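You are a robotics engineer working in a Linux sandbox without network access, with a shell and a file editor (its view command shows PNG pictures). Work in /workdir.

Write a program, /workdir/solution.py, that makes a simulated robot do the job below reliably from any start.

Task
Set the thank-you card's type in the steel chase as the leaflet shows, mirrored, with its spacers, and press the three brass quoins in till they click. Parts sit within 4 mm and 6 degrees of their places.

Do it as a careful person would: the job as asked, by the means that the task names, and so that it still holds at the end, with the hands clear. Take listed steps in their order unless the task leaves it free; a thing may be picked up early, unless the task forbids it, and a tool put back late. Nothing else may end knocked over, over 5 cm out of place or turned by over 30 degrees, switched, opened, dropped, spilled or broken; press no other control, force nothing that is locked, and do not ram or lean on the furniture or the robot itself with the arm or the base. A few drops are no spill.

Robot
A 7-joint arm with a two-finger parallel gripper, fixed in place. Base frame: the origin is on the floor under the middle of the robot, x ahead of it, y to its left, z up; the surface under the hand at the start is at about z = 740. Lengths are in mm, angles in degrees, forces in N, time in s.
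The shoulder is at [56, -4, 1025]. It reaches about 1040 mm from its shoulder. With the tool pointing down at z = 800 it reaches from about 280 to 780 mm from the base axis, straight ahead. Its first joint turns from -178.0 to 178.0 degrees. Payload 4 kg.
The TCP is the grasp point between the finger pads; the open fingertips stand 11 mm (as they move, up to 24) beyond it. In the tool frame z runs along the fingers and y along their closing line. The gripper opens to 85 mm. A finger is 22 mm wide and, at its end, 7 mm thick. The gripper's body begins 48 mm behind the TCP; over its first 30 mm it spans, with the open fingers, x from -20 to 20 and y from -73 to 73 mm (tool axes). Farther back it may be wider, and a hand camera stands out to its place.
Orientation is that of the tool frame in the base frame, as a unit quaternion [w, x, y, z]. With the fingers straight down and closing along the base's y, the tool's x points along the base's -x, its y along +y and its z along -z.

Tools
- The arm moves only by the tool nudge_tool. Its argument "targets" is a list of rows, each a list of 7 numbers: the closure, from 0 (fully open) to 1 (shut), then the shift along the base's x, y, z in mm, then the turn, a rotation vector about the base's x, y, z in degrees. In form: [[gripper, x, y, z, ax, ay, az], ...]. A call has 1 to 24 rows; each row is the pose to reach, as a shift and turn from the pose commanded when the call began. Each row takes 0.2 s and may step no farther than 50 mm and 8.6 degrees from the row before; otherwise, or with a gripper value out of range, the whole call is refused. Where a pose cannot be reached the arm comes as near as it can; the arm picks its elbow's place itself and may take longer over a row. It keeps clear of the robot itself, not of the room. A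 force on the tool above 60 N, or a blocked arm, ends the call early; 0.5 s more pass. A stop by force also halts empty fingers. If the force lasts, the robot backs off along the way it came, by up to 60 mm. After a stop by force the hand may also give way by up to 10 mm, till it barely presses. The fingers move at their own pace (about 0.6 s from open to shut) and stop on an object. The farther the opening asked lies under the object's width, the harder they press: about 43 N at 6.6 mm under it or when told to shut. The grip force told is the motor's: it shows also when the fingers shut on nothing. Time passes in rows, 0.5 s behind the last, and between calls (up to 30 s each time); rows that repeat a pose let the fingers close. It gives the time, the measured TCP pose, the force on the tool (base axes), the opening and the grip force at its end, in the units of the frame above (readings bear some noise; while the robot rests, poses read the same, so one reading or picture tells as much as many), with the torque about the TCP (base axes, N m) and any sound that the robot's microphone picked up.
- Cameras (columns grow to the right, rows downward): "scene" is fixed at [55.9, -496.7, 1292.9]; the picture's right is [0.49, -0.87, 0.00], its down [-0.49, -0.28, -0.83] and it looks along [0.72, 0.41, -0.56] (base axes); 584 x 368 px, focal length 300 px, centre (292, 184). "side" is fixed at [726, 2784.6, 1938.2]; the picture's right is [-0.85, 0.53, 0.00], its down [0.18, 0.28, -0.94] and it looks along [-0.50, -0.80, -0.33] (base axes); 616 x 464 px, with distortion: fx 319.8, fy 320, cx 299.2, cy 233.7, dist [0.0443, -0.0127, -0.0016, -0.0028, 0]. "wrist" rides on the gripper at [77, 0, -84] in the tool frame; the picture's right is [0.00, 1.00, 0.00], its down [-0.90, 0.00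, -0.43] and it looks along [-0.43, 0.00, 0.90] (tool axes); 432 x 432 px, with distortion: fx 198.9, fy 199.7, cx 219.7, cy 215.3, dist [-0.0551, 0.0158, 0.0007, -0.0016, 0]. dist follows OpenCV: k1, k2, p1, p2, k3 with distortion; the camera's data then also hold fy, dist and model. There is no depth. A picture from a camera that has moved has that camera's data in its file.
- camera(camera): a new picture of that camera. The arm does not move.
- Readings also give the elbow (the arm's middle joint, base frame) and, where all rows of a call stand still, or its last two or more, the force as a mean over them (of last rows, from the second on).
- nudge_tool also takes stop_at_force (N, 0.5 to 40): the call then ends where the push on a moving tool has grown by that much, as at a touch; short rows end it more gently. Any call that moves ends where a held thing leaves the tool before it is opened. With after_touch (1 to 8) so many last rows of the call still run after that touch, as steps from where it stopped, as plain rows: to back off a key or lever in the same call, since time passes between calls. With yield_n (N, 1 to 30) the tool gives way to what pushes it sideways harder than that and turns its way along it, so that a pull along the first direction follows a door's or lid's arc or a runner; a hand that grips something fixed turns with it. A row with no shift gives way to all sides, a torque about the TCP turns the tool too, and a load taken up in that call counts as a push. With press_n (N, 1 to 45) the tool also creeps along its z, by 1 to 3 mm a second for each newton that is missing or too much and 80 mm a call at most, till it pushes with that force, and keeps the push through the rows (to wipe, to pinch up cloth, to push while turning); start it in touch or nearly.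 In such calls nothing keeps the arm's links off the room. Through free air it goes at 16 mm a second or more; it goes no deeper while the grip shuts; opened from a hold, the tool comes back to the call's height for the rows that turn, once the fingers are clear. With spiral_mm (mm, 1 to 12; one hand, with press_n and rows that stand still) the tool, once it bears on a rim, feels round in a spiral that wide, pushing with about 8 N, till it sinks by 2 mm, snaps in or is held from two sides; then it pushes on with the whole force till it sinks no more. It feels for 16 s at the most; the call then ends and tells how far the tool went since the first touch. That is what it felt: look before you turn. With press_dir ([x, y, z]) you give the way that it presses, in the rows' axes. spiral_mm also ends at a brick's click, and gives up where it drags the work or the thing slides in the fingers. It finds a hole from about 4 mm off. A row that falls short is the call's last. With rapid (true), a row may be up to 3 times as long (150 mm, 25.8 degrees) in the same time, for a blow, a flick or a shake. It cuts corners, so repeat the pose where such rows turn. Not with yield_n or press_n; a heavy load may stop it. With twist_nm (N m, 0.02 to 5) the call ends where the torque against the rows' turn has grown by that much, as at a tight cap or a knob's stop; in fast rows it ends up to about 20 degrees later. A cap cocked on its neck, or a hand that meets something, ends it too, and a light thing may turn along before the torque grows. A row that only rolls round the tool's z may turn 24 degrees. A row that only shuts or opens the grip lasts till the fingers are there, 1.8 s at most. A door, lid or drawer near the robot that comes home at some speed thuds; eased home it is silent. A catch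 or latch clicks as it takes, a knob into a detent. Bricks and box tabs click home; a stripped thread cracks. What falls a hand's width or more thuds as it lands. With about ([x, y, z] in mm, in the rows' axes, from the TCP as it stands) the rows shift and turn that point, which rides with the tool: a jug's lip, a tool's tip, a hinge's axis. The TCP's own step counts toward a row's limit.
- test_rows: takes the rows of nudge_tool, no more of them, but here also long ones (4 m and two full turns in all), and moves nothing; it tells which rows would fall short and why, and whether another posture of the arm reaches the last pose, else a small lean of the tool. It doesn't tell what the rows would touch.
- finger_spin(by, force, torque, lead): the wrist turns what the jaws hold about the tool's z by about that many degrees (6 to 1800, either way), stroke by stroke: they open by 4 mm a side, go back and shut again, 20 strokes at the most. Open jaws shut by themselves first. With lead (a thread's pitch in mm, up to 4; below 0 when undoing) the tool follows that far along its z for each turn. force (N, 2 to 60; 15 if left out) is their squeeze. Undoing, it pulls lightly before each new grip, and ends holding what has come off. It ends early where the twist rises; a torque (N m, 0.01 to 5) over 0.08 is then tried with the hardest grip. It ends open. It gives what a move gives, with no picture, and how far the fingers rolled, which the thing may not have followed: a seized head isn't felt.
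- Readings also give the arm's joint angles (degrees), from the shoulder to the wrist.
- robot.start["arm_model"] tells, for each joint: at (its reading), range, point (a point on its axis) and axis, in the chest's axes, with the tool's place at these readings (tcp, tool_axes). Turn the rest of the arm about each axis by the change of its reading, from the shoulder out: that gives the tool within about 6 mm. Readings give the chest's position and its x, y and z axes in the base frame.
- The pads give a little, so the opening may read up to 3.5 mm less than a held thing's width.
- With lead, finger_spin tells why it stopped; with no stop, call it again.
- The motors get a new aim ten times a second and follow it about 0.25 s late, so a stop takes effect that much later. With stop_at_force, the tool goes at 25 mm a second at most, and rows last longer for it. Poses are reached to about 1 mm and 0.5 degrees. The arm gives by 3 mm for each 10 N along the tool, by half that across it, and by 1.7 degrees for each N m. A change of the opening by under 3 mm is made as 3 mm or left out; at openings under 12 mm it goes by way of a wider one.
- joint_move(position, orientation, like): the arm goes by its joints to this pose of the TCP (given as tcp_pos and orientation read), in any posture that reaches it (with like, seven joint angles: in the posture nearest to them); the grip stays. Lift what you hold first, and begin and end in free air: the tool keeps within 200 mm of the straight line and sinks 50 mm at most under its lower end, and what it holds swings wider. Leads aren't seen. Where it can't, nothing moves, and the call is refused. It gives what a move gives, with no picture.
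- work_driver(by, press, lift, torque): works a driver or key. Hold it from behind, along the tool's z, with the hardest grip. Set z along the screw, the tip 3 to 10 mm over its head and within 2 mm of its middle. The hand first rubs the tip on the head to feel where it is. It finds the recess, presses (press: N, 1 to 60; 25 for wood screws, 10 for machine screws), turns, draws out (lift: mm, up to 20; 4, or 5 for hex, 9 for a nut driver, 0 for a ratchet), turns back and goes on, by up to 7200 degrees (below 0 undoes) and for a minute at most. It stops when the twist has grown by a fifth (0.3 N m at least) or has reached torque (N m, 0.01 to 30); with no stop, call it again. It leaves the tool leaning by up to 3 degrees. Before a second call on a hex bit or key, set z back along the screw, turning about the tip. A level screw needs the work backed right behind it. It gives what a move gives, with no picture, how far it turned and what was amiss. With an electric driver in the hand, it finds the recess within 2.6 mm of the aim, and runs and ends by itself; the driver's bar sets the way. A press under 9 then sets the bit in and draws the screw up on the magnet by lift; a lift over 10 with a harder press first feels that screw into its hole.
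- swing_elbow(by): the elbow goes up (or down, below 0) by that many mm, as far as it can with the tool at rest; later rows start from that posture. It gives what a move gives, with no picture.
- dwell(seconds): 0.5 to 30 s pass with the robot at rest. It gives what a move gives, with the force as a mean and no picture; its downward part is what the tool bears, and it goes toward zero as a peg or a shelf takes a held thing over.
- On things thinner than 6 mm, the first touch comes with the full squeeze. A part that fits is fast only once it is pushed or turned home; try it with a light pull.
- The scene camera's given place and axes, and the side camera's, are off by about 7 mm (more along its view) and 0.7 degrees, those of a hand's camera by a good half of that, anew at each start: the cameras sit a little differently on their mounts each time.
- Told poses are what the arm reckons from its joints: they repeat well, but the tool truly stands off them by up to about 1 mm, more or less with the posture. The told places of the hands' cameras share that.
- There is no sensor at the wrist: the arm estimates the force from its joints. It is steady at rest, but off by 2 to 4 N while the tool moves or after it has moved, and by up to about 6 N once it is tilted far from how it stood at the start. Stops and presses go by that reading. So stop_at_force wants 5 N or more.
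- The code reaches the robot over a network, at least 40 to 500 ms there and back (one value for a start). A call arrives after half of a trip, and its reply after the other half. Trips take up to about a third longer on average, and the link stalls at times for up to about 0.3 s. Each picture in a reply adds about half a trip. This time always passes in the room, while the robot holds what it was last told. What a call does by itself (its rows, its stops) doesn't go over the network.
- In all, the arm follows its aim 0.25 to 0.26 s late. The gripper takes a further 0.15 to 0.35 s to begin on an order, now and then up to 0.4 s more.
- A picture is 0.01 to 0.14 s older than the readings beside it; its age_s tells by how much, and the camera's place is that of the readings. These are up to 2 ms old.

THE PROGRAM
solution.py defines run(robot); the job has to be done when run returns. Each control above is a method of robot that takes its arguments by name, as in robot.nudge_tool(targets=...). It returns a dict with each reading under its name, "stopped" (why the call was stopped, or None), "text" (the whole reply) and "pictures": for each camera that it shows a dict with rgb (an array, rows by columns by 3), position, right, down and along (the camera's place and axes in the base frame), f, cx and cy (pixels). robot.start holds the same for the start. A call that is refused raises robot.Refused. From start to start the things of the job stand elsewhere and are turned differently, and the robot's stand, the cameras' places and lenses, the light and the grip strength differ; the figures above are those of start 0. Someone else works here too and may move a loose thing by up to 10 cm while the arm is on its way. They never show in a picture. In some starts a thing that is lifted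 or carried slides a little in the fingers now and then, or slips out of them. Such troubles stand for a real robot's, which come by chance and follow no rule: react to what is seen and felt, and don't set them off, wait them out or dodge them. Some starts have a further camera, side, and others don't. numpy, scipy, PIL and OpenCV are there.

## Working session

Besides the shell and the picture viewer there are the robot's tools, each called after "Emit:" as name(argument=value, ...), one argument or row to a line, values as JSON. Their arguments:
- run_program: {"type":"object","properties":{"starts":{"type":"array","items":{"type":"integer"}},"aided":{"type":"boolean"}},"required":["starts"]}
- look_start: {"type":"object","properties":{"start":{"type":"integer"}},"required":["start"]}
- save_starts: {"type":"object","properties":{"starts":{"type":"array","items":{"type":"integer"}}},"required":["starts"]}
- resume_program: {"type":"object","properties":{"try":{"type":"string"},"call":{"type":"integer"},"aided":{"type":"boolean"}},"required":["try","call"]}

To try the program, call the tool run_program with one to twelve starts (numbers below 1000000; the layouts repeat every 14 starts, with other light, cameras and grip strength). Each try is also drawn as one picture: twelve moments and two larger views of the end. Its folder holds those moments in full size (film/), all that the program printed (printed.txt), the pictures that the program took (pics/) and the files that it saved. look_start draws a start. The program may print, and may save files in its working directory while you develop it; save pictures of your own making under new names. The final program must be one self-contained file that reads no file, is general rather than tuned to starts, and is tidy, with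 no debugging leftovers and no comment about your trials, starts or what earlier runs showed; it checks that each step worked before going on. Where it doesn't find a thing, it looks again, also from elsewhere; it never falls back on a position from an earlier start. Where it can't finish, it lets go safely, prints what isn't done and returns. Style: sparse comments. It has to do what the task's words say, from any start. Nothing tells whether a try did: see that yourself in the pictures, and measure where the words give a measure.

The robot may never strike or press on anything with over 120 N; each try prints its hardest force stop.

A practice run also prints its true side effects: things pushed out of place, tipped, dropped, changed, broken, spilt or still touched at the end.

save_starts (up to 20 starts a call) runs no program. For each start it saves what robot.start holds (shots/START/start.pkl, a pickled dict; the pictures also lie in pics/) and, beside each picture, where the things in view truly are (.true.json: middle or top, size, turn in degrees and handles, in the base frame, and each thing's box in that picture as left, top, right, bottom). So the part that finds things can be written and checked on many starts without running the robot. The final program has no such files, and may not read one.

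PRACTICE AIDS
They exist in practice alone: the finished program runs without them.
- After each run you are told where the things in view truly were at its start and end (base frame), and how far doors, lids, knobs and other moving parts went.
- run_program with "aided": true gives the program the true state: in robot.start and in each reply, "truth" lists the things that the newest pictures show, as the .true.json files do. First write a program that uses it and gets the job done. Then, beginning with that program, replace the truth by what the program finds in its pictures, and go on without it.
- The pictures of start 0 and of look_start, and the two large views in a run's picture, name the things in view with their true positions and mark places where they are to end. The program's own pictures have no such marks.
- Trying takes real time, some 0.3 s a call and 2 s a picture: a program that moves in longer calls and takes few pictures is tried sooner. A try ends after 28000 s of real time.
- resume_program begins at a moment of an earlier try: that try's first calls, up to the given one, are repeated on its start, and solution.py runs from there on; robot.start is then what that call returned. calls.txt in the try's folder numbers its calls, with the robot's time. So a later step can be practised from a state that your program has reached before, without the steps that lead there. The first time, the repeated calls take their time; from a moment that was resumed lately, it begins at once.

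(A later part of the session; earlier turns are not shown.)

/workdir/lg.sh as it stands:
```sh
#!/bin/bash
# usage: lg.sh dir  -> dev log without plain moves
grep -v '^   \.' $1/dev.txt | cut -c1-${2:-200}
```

View /tmp/m.png

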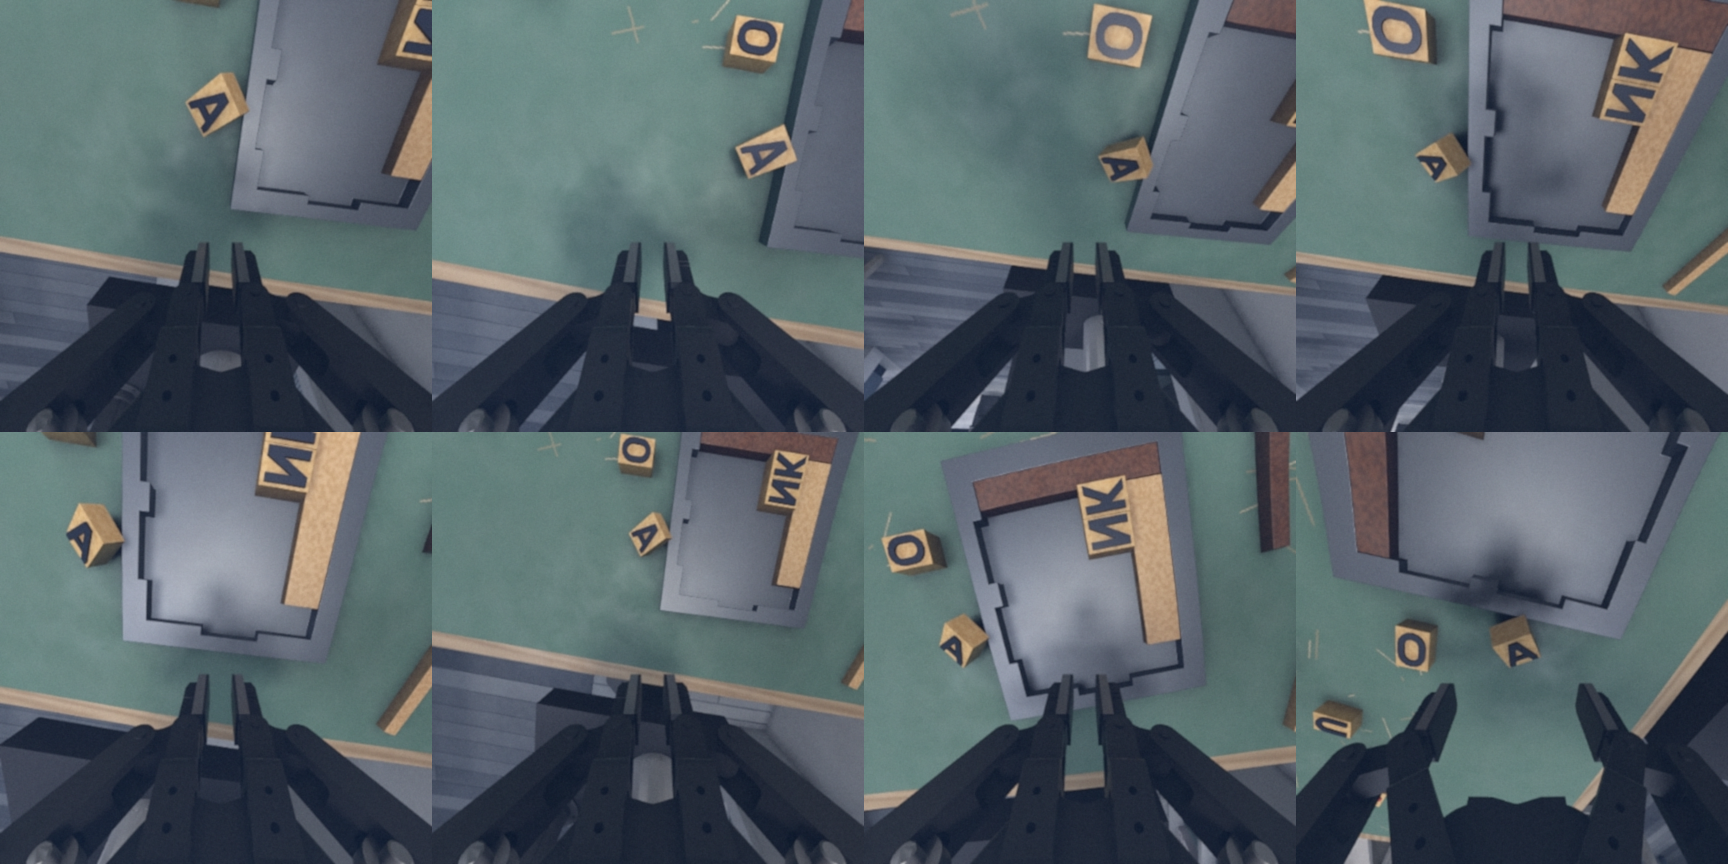

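View /tmp/m2.png

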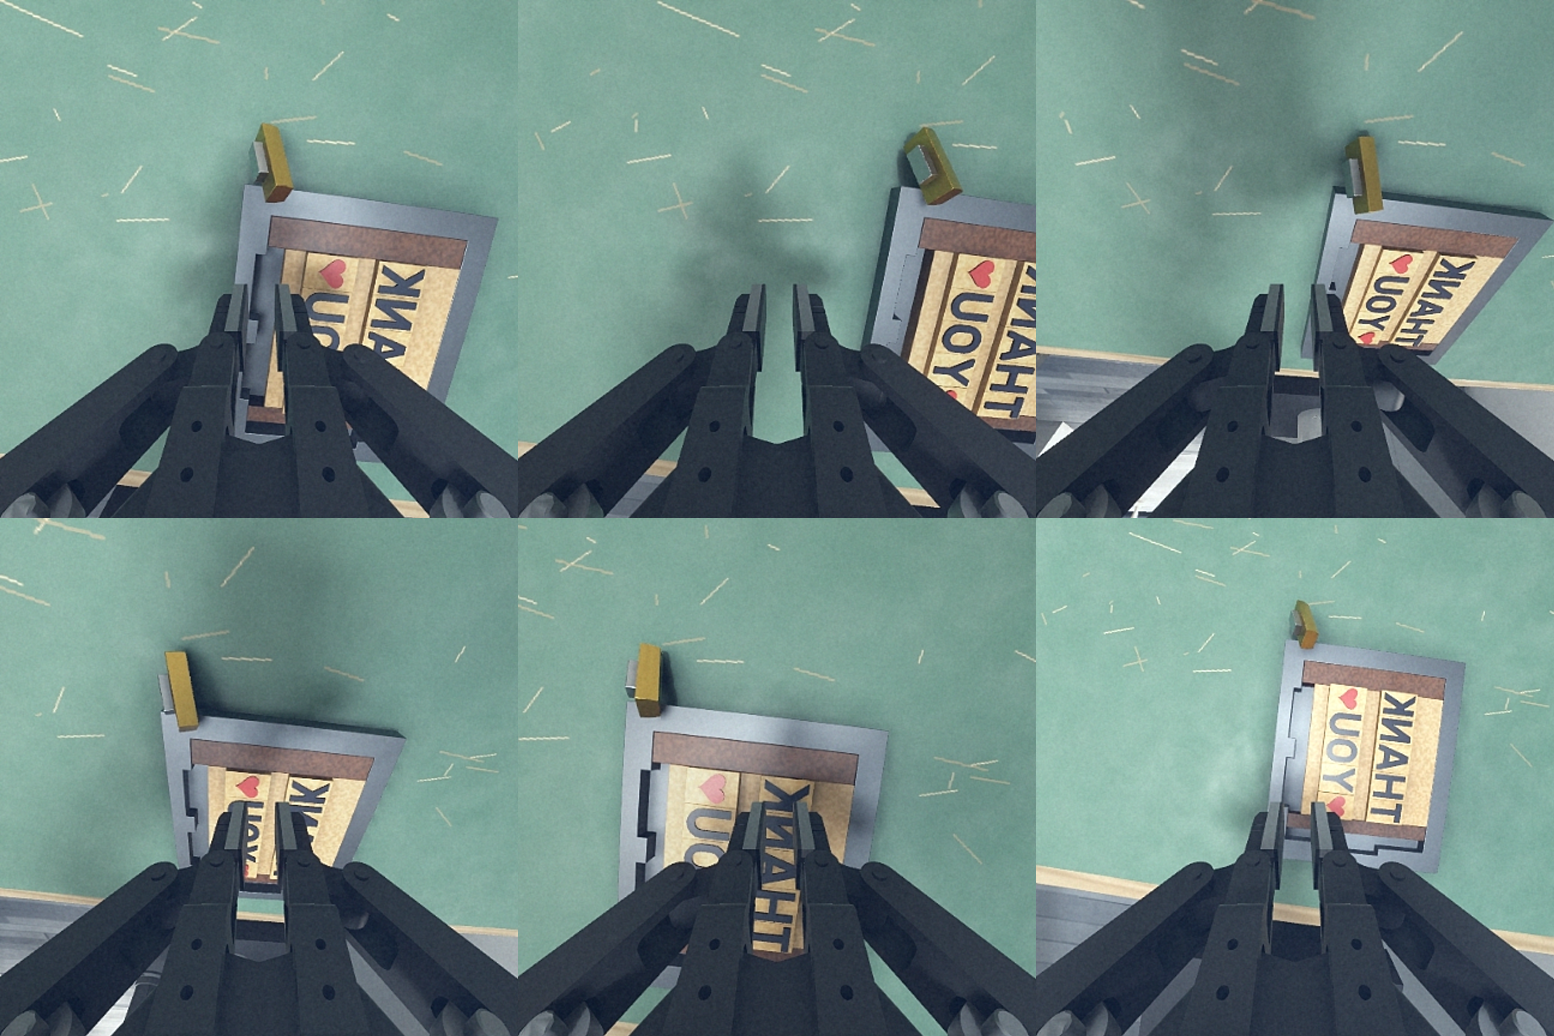

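```bash
cd /workdir && cat src/c_arm.py src/dev.py build.py
```

```text
# ---------------------------------------------------------------- the arm

OPEN = 85.0
UPPER_ARM, FOREARM, WRIST_LENGTH = 420.8, 314.4, 309.5
WRIST_REACH = (275.0, 720.0)
ROLL_LIMIT, BEND_LIMIT = 160.0, 108.0


class Setback(Exception):
    """A step went wrong and may be tried again."""


class Unfinished(Exception):
    """The job cannot be finished."""


def hand(heading, tilt=0.0, lean=0.0):
    """The camera's side faces heading; tilt points the fingers that way, lean across it."""
    return turn("z", heading) @ turn("y", -tilt) @ turn("x", lean) @ np.diag([1.0, -1.0, -1.0])


def hand_at(point, rotation, tool_point):
    """The tool's pose that brings one of its points to a place."""
    return frame(point - rotation @ np.asarray(tool_point, float), rotation)


def angle_between(a, b):
    return np.degrees(Rotation.from_matrix(a[:3, :3] @ b[:3, :3].T).magnitude())


def between(a, b, share):
    swing = Rotation.from_matrix(b[:3, :3] @ a[:3, :3].T).as_rotvec()
    return frame(a[:3, 3] + share * (b[:3, 3] - a[:3, 3]), Rotation.from_rotvec(share * swing).as_matrix() @ a[:3, :3])


@lru_cache(None)
def hand_shape(opening):
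    """Points on the hand's surface, in the tool frame."""
    y, z = opening / 2, fingertip(opening)
    fingers = [grid([-11, 0, 11], [-y - thick, -y, y, y + thick], [z - back])
               for thick, back in ((6.5, 0), (12.5, 6.5), (12.5, 18), (12.5, 30))]
    links = grid([-19, 19], [-y - 30, 0, y + 30], [-25, -48, -78])
    knuckles = grid([-19, 19], np.array([-1, 1]) * (63 + 0.12 * opening), [-55, -78])
    body = [np.array([46 * along(a) - back * UP for a in range(0, 360, 30)]) for back in (78, 120, 180, 260)]
    camera = grid([55, 78, 100], [-25, 0, 25], [-110, -78])
    return np.vstack([*fingers, links, knuckles, *body, camera])


class Arm:
    def __init__(self, robot):
        self.robot = robot
        self.shoulder = np.array(robot.start["chest position"]) + [60, 0, 0]
        self.note(robot.start)
        self.aim, self.opening = self.pose, OPEN
        self.held = None   # a Part in the tool frame
        self.lost = None   # a Part that is no longer where it was last known
        self.clicked = self.strained = False

    def note(self, state):
        w, *xyz = state["orientation"]
        self.state, self.pose = state, frame(state["tcp_pos"], Rotation.from_quat([*xyz, w]).as_matrix())

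    @property
    def width(self):
        return max(0.0, self.state["width"])

    @property
    def force(self):
        return np.array(self.state["wrist_force"])

    def lowest_tip(self, pose, opening=None):
        opening = self.width if opening is None else opening
        return apply(pose, grid([-11, 11], [-opening / 2 - 6, opening / 2 + 6], [fingertip(opening)]))[:, 2].min()

    def polar(self, point):
        x, y = point[:2] - self.shoulder[:2]
        return np.hypot(x, y), np.degrees(np.arctan2(y, x))

    def spot(self, radius, bearing, z):
        return np.array([*self.shoulder[:2], z]) + radius * along(bearing)

    def roll(self, pose):
        return wrap(yaw_of(pose) - self.polar(pose[:3, 3])[1])

    def handy(self, heading, point):
        """Of a heading and its opposite, the one that the wrist turns to more easily at a point."""
        rolls = [wrap(h - self.polar(point)[1]) for h in (heading, heading + 180)]
        return heading + 180 * np.argmin([abs(r - self.roll(self.aim)) + 360 * (abs(r) > 150) for r in rolls])

    def stretch(self, pose):
        return np.linalg.norm(apply(pose, -WRIST_LENGTH * UP) - self.shoulder)

    def bend(self, pose):
        """The angle between the forearm and the hand with the elbow up, below 0 where the wrist has to flip."""
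        wrist, span = apply(pose, -WRIST_LENGTH * UP), self.stretch(pose)
        radius, bearing = self.polar(wrist)
        droop = np.arccos(np.clip((span ** 2 + FOREARM ** 2 - UPPER_ARM ** 2) / (2 * span * FOREARM), -1, 1))
        slope = np.arctan2(wrist[2] - self.shoulder[2], radius) - droop
        out, up = pose[:3, 2] @ along(bearing), pose[2, 2]
        angle = np.arccos(np.clip(out * np.cos(slope) + up * np.sin(slope), -1, 1))
        return np.copysign(np.degrees(angle), out * np.sin(slope) - up * np.cos(slope))

    @property
    def flipped(self):
        return self.state["joint angles"][5] < 4 or abs(self.state["joint angles"][4]) > 110

    def reaches(self, pose):
        return (WRIST_REACH[0] < self.stretch(pose) < WRIST_REACH[1] and self.polar(pose[:3, 3])[0] > 240
                and abs(self.roll(pose)) < ROLL_LIMIT and abs(self.bend(pose)) < BEND_LIMIT)

    def picture(self):
        time.sleep(0.4)   # a picture is older than its readings, so the arm has to be at rest
        picture = self.robot.camera(camera="wrist")["pictures"]["wrist"]
        axes = Rotation.from_matrix([picture["right"], picture["down"], picture["along"]]).as_matrix()
        self.pose = hand_at(np.array(picture["position"]), axes.T @ CAMERA_AXES, CAMERA_AT)
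        log("   . pic", self.pose[:3, 3] - self.aim[:3, 3], Rotation.from_matrix(self.pose[:3, :3] @ self.aim[:3, :3].T).as_rotvec(degrees=True))  #dev
        self.aim = between(self.aim, self.pose, 0.35)   # rows are relative, so the reckoned aim may drift
        return picture

    def unwind(self, pose):
        """Goes to a pose in free air by the joints, into the posture with the elbow above the arm."""
        x, y, z, w = Rotation.from_matrix(pose[:3, :3]).as_quat().tolist()
        like = [self.polar(pose[:3, 3])[1], 20, 0, 90, 0, 70, self.roll(pose)]
        self.note(self.robot.joint_move(position=pose[:3, 3].tolist(), orientation=[w, x, y, z],
                                        like=[float(a) for a in like]))
        self.aim, self.strained = self.pose, False
        log("unwind", self.state["tcp_pos"], self.state["joint angles"], self.state["stopped"])  #dev

    def keep_elbow_up(self):
        if abs(self.state["joint angles"][2]) > (60 if self.held else 40):
            log("   . elbow", self.state["joint angles"], self.state["tcp_pos"])  #dev
            with suppress(self.robot.Refused):
                self.note(self.robot.swing_elbow(by=200))
            log("   . elbow", self.state["joint angles"], self.state["tcp_pos"])  #dev

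    def run(self, poses, **options):
        """One row for each pose. Tells why the arm stopped early, if it did."""
        for first in range(0, len(poses), 24):
            chunk = poses[first:first + 24]
            rows = [[1 - self.opening / OPEN, *(p[:3, 3] - self.aim[:3, 3]),
                     *Rotation.from_matrix(p[:3, :3] @ self.aim[:3, :3].T).as_rotvec(degrees=True)] for p in chunk]
            rows = tamper(self, rows, options)  #dev
            self.note(self.robot.nudge_tool(targets=np.array(rows).tolist(), **options))
            log_move(self, chunk[-1], len(rows), options)  #dev
            self.strained |= "out of reach" in self.state["text"]
            stopped = self.state["stopped"] or self.strained and "it fell short"
            self.clicked |= any(sound in self.state["text"] for sound in ("snap", "click"))
            self.aim = self.pose if stopped else chunk[-1]
            stopped = tampered(self, chunk, stopped)  #dev
            if self.held and (self.width < self.opening + 2 or "left the tool" in (stopped or "")):
                self.lost, self.held = self.held.moved(self.pose), None
                raise Setback(f"the {self.lost.kind.name} slipped out")
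            if stopped:
                return stopped
        return None

    def line(self, start, goal, step):
        count = 1 + int(max(np.linalg.norm(goal[:3, 3] - start[:3, 3]) / step, angle_between(goal, start) / min(8, step / 2)))
        return [between(start, goal, k / count) for k in range(1, count + 1)]

    def move(self, *goals, step=20.0, **options):
        return self.run([p for a, b in zip((self.aim, *goals), goals) for p in self.line(a, b, step)], **options)

    def go(self, *goals, **options):
        """A move that should meet nothing."""
        if stopped := self.move(*goals, **options):
            raise Setback(f"the arm stopped: {stopped}")

    def grip(self, opening):
        self.opening = float(np.clip(opening, 0, OPEN))
        self.run([self.aim])

    def swing(self, start, goal, bow, shares):
        """Poses on a bowed arc round the shoulder, along which the last joint never passes its stop."""
        ends = np.array([[*self.polar(p[:3, 3]), p[2, 3], self.roll(p)] for p in (start, goal)])
        attitudes = [frame(rotation=turn("z", -yaw_of(p)) @ p[:3, :3]) for p in (start, goal)]
        poses = []
        for share in shares:
            radius, bearing, z, roll = ends[0] + share * (ends[1] - ends[0])
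            radius += 4 * bow * share * (1 - share)
            poses.append(flat(*self.spot(radius, bearing, z), bearing + roll) @ between(*attitudes, share))
        return poses

    def travel(self, goal, height, cost_of):
        """Goes to a far pose on the cheapest arc that is no lower than height."""
        self.keep_elbow_up()
        start, end = (shifted(p, max(0, height - p[2, 3]) * UP) for p in (self.aim, goal))
        step, sweep = (25, 6) if self.held else (42, 7.5)
        shares, span = np.linspace(0, 1, 17), apart(start[:3, 3], end[:3, 3])
        routes = []
        for bow in (b for b in (0, -40, 40, -90, 90, -160, 160, -240) if abs(b) <= span):
            poses = self.swing(start, end, bow, shares)
            rows = np.cumsum([0] + [max(np.linalg.norm(b[:3, 3] - a[:3, 3]) / step, angle_between(a, b) / sweep, 1e-6)
                                    for a, b in zip(poses, poses[1:])])
            cost = rows[-1] * (1 + np.mean([cost_of(p) + 30 * (not self.reaches(p)) for p in poses[1:-1]]))
            routes.append((cost, bow, rows))
        _, bow, rows = min(routes, key=lambda route: route[0])
        poses = self.swing(start, end, bow, np.interp(np.linspace(0, rows[-1], 2 + int(rows[-1]))[1:], rows, shares))
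        rise = self.line(self.aim, start, step) if start[2, 3] > self.aim[2, 3] + 0.5 else []
        fall = self.line(end, goal, 20) if end[2, 3] > goal[2, 3] + 0.5 else []
        if stopped := self.run(rise + poses + fall):
            raise Setback(f"the arm stopped: {stopped}")
        if np.linalg.norm(self.pose[:3, 3] - goal[:3, 3]) > 8 or angle_between(self.pose, goal) > 4:
            self.strained = True
            raise Setback("the arm fell short")

import time as _time
_LOG = open("dev.txt", "w")
def _f(a):
    if isinstance(a, (np.ndarray, list, tuple)) and len(a) and not isinstance(a[0], str):
        return "[" + " ".join(_f(x) for x in a) + "]"
    if isinstance(a, (float, np.floating)):
        return f"{a:.2f}".rstrip("0").rstrip(".")
    return str(a)
def log(*a):
    print(*map(_f, a), file=_LOG, flush=True)
_CALLS = [0]
def log_move(arm, goal, n, options):
    s = arm.state
    if s["time"] > 2300 and not _CALLS[0]:
        _CALLS[0] = 1
        raise Unfinished("DEV CAP")
    extra = [l for l in s["text"].split("\n") if not l.startswith(("chest", "joint", "elbow", "orient", "time", "tcp_pos", "wrist_force", "ft_torque", "width", "grip_force"))]
    log("   .", s["time"], n, options or "", np.round(goal[:3, 3], 1), "err", np.round(arm.pose[:3, 3] - goal[:3, 3], 1), angle_between(arm.pose, goal), "F", s["wrist_force"], "w", s["width"], s["grip_force"], "j", np.round(s["joint angles"]), " | ".join(extra))
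def log_stock(job, near=None):
    b = job.bench
    ok = lambda p: near is None or apart(p, near) < 200
    log("stock" if near is None else f"examine {np.round(near[:2])}", len(b.loose), [f"{p.kind.name[:13]}({p.at[0]:.0f},{p.at[1]:.0f},{yaw_of(p.pose):.0f};{p.score:.2f})" for p in b.loose if ok(p.at)] or "", "spots", [np.round(s[:2]) for s in b.spots if ok(s)] or "")
def log_grasp(job, g):
    part = g.part
    log("grasp", part.kind.name, part.at[:2], yaw_of(part.pose), "tilt", part.tilt, "score", part.score, "exact", g.exact, "cost", g.cost, "tilt", np.degrees(np.arccos(min(1, -g.pose[2, 2]))), "roll", job.arm.roll(g.pose), "skew", wrap(yaw_of(g.closed.pose) - yaw_of(part.pose)), "w", g.width, "open", g.opening, "room", job.plan.clearance(g.pose, g.opening, part))
def log_tool(job, seat):
    p = job.bench.local(job.arm.pose) @ job.arm.held.pose
    log("part at", p[:3, 3] - seat[:3, 3], Rotation.from_matrix(p[:3, :3] @ seat[:3, :3].T).as_rotvec(degrees=True), "F", job.arm.force @ job.bench.chase[:3, :3])
import pickle as _pickle, os as _os
_KNOWN = [*TYPE.values(), *SPACERS, QUOIN, CHASE, *FORM]
class _P(_pickle.Pickler):
    def persistent_id(self, o):
        if isinstance(o, (Kind, Slot)): return next((i for i, k in enumerate(_KNOWN) if k is o), None)
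        return {Part: "Part", Mat: "Mat"}.get(o) if isinstance(o, type) else None
class _U(_pickle.Unpickler):
    def persistent_load(self, i): return globals()[i] if isinstance(i, str) else _KNOWN[i]
def checkpoint(job, name=None):
    name = name or f"ck{len(job.bench.placed)}"
    state = {k: v for k, v in job.__dict__.items() if k not in ("arm", "bench", "plan")}
    with open(f"{name}.pkl", "wb") as f: _P(f).dump((state, job.bench.__dict__, job.arm.opening))
    log("   . checkpoint", name, job.arm.state["time"])
_JOB = [None]
def restore(job):
    _JOB[0] = job
    if job.arm.state["time"] < 1: return False
    state, bench, job.arm.opening = _U(open(open("/workdir/resume.txt").read().strip(), "rb")).load()
    job.__dict__.update(state); job.bench.__dict__.update(bench)
    return True
_DROPS = DROP_PLAN
_drop = dict(n=0, now=False, rng=np.random.default_rng(_os.getpid()))
def tamper(arm, rows, options):
    _drop["now"] = False
    if _DROPS and arm.held and len(rows) > 6 and not options and np.linalg.norm(rows[-1][1:3]) > 100 and _drop["rng"].random() < _DROPS:
        k = int(_drop["rng"].integers(2, len(rows) - 1)); _drop["now"] = True
        if _drop["rng"].random() < 0.6 and _JOB[0].bench.placed:
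            gaps = [min(p.gap_to(arm.aim[:3, 3] + r[1:4]) for p in _JOB[0].bench.parts) for r in rows]
            k = int(np.clip(np.argmin(gaps) - _drop["rng"].integers(0, 3), 2, len(rows) - 2))
        rows = [list(r) for r in rows]
        for r in rows[k:]: r[0] = max(0, 1 - (arm.width + 10) / OPEN)
        _drop["rows"] = min(len(rows), k + 5); rows = rows[:_drop["rows"]]
        log("DELIBERATE DROP", arm.held.kind.name, k)
    return rows
def tampered(arm, chunk, stopped):
    if _drop["now"]:
        arm.aim = arm.pose
        return "left the tool"
    return stopped
def _random_topples(n):
    r = _drop["rng"]
    sides = [(1,0,0),(-1,0,0),(0,1,0),(0,-1,0)]
    plans = [(str(r.choice(list(TYPE))), [sides[r.integers(4)]] + [(0,0,-1)] * int(r.random() < 0.3)),
             (SPACERS[r.integers(4)].name, [sides[2 + r.integers(2)]]),
             ("quoin", [sides[2 + r.integers(2)]] + [(0,0,-1)] * int(r.random() < 0.2))]
    return [plans[i] for i in r.permutation(3)[:n]]
_TOPPLE = TOPPLE_PLAN
def topple(job):
    global righting
    real = righting
    for name, ups in _TOPPLE:
        slot = next(s for s in FORM if s.kind.name == name)
        for up in ups:
            def fake(held, up=up):
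                u = LAY_ATTITUDES[:, 2] @ (held.pose[:3, :3] @ np.array(up, float))
                return LAY_ATTITUDES[np.argmax(u)], np.degrees(np.arccos(min(1.0, u.max())))
            log("##### TOPPLE", name, up)
            try:
                part = min(job.find(slot.kind), key=lambda p: (not p.askew, job.arm.polar(p.at)[0])); part.askew = True
                righting = fake
                job.pick(slot); job.lay_aside(slot)
            except Setback as s:
                log("topple setback", s); job.back_off()
            righting = real
            if job.arm.lost:
                lost, job.arm.lost = job.arm.lost, None
                job.seek(lost)
import sys,re
dev='final' not in sys.argv
s=''.join(open(f'src/{n}.py').read().rstrip('\n')+'\n\n\n' for n in ('a_model','b_vision','c_arm','d_bench','e_plan','f_look','g_job')).rstrip('\n')+'\n'
if dev: s+=open('src/dev.py').read().replace('DROP_PLAN', next((a[5:] for a in sys.argv if a.startswith('drop=')), '0')).replace('TOPPLE_PLAN', next((a[7:] for a in sys.argv if a.startswith('topple=')), '[]'))
else: s=''.join(l for l in s.splitlines(True) if not l.rstrip().endswith('#dev'))
open('solution.py','w').write(s); compile(s,'solution.py','exec'); print(len(s.splitlines()),'lines')
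```

```bash
cd /workdir && ./lg.sh runs/023_start21 170 | grep -v "^examine\|contrast\|measure\|follow" | grep -n -B12 -A22 "no hold\|on its side" | head -120
```

```text
232-grasp narrow pale spacer [660.06 108.36] 10.3 tilt 0 score 1 exact True cost 0.84 tilt 0 roll 0.07 skew 0 w 17 open 31 room 16.94
233-   refit narrow pale spacer [-0.99 -0.57] -0.1 1 0.61 1
234-grasp narrow pale spacer [659.09 107.58] 10.5 tilt 0 score 0.86 exact True cost 0.65 tilt 0 roll 0.32 skew 0 w 17 open 31 room 16.28
235-   refit narrow pale spacer [-0 0.09] -0.17 1 0.65 1
236-grasp narrow pale spacer [660 108.52] 10.2 tilt 0 score 1 exact True cost 0.84 tilt 0 roll -0.06 skew 0 w 17 open 31 room 17.12
237-   refit narrow pale spacer [-1.13 -0.53] -0.13 1 0.66 1
238-grasp narrow pale spacer [659.3 107.26] 9.89 tilt 0 score 0.88 exact True cost 0.65 tilt 0 roll -0.26 skew 0 w 17 open 31 room 16.04
239-   refit narrow pale spacer [0.12 0.62] 0.4 1 0.69 1
240-grasp narrow pale spacer [659.61 109.2] 9.94 tilt 0 score 0.85 exact True cost 0.8 tilt 0 roll -0.39 skew 0 w 17 open 31 room 17.9
241-   refit narrow pale spacer [-0.77 -1.34] 0.31 1 0.67 1
242-grasp narrow pale spacer [660.27 108.54] 10.26 tilt 0 score 1 exact True cost 0.84 tilt 0 roll 0.01 skew 0 w 17 open 31 room 17.08
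243-   refit narrow pale spacer [-1.34 -0.44] 0.03 1 0.68 1
244:SETBACK 1066.1 there is no hold on the narrow pale spacer
245-form checked 
246-grasp narrow pale spacer [659.97 108.3] 10.28 tilt 0 score 1 exact True cost 0.85 tilt 0 roll 0.05 skew 0 w 17 open 31 room 16.87
247-   refit narrow pale spacer [-0.94 -0.51] -0.05 1 0.62 1
248-grasp narrow pale spacer [660.13 108.5] 10.24 tilt 0 score 1 exact True cost 0.84 tilt 0 roll -0.01 skew 0 w 17 open 31 room 17.06
249-   refit narrow pale spacer [-1.26 -0.49] -0.03 1 0.66 1
250-grasp narrow pale spacer [659.84 108.65] 10.27 tilt 0 score 1 exact True cost 0.84 tilt 0 roll 0 skew 0 w 17 open 31 room 17.24
251-   refit narrow pale spacer [-0.96 -0.5] -0.02 1 0.65 1
252-grasp narrow pale spacer [659.06 107.68] 10.49 tilt 0 score 0.84 exact True cost 0.65 tilt 0 roll 0.3 skew 0 w 17 open 31 room 16.37
253-   refit narrow pale spacer [0.01 -0.03] -0.2 1 0.72 1
254-grasp narrow pale spacer [659.07 107.65] 10.29 tilt 0 score 1 exact True cost 0.47 tilt 0 roll 0.1 skew 0 w 17 open 31 room 16.37
255-closed 17 14.9
256:SETBACK 1130.5 the narrow pale spacer lies on its side
257-form checked 
258-grasp narrow pale spacer [659.07 107.65] 10.29 tilt 90 score 0 exact False cost 59.39 tilt 0 roll 0.1 skew 0 w 15 open 29 room 17.15
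259-closed 15 14.9
260-laid [651.35 146.91 751.34] 32.93
261-grasp narrow pale spacer [650.39 151.4] 14.68 tilt 0 score 1 exact True cost 0.71 tilt 0 roll 0.29 skew 0 w 17 open 31 room 60.01
262-   refit narrow pale spacer [0.27 -0.08] 0 1 1 1
263-grasp narrow pale spacer [650.67 151.39] 14.68 tilt 0 score 1 exact True cost 0.46 tilt 0 roll 0.31 skew 0 w 17 open 31 room 59.96
264-closed 17 16.8
265-gripped [-0.49 -0.42] -0.27 1
266-part at [3.33 -9.56 11.01] [-0.11 -0 -0.16] F [0.7 -1.32 0.1]
267-part at [0.07 -9.66 11.21] [-0.11 -0 -0.16] F [-0.8 -0.58 -0.2]
268-pushed -1.85 [-0.9 4.2 2.1]
269-pushed -1.78 [-0.4 4.3 1]
270-===== narrow dark spacer 1199.5
271-grasp narrow dark spacer [606.48 -251.99] -179.57 tilt 0 score 0.99 exact True cost 3.67 tilt 0 roll 25.19 skew 0 w 17 open 31 room 59.9
272-   refit narrow dark spacer [-0.47 0.33] -0.06 1 1 1
273-grasp narrow dark spacer [606.95 -252.32] -179.63 tilt 0 score 1 exact True cost 3.54 tilt 0 roll 25.14 skew 0 w 17 open 31 room 60.29
274-closed 17 16.8
275-gripped [0.13 0.69] -0.29 1
276-part at [9.72 -0.13 11.88] [-0.26 0.22 -0] F [-0.2 0.03 0.8]
277-pushed -1.67 [-5.9 0.3 1.2]
278-touch -0.34 [-1.1 0.1 1.1]
```

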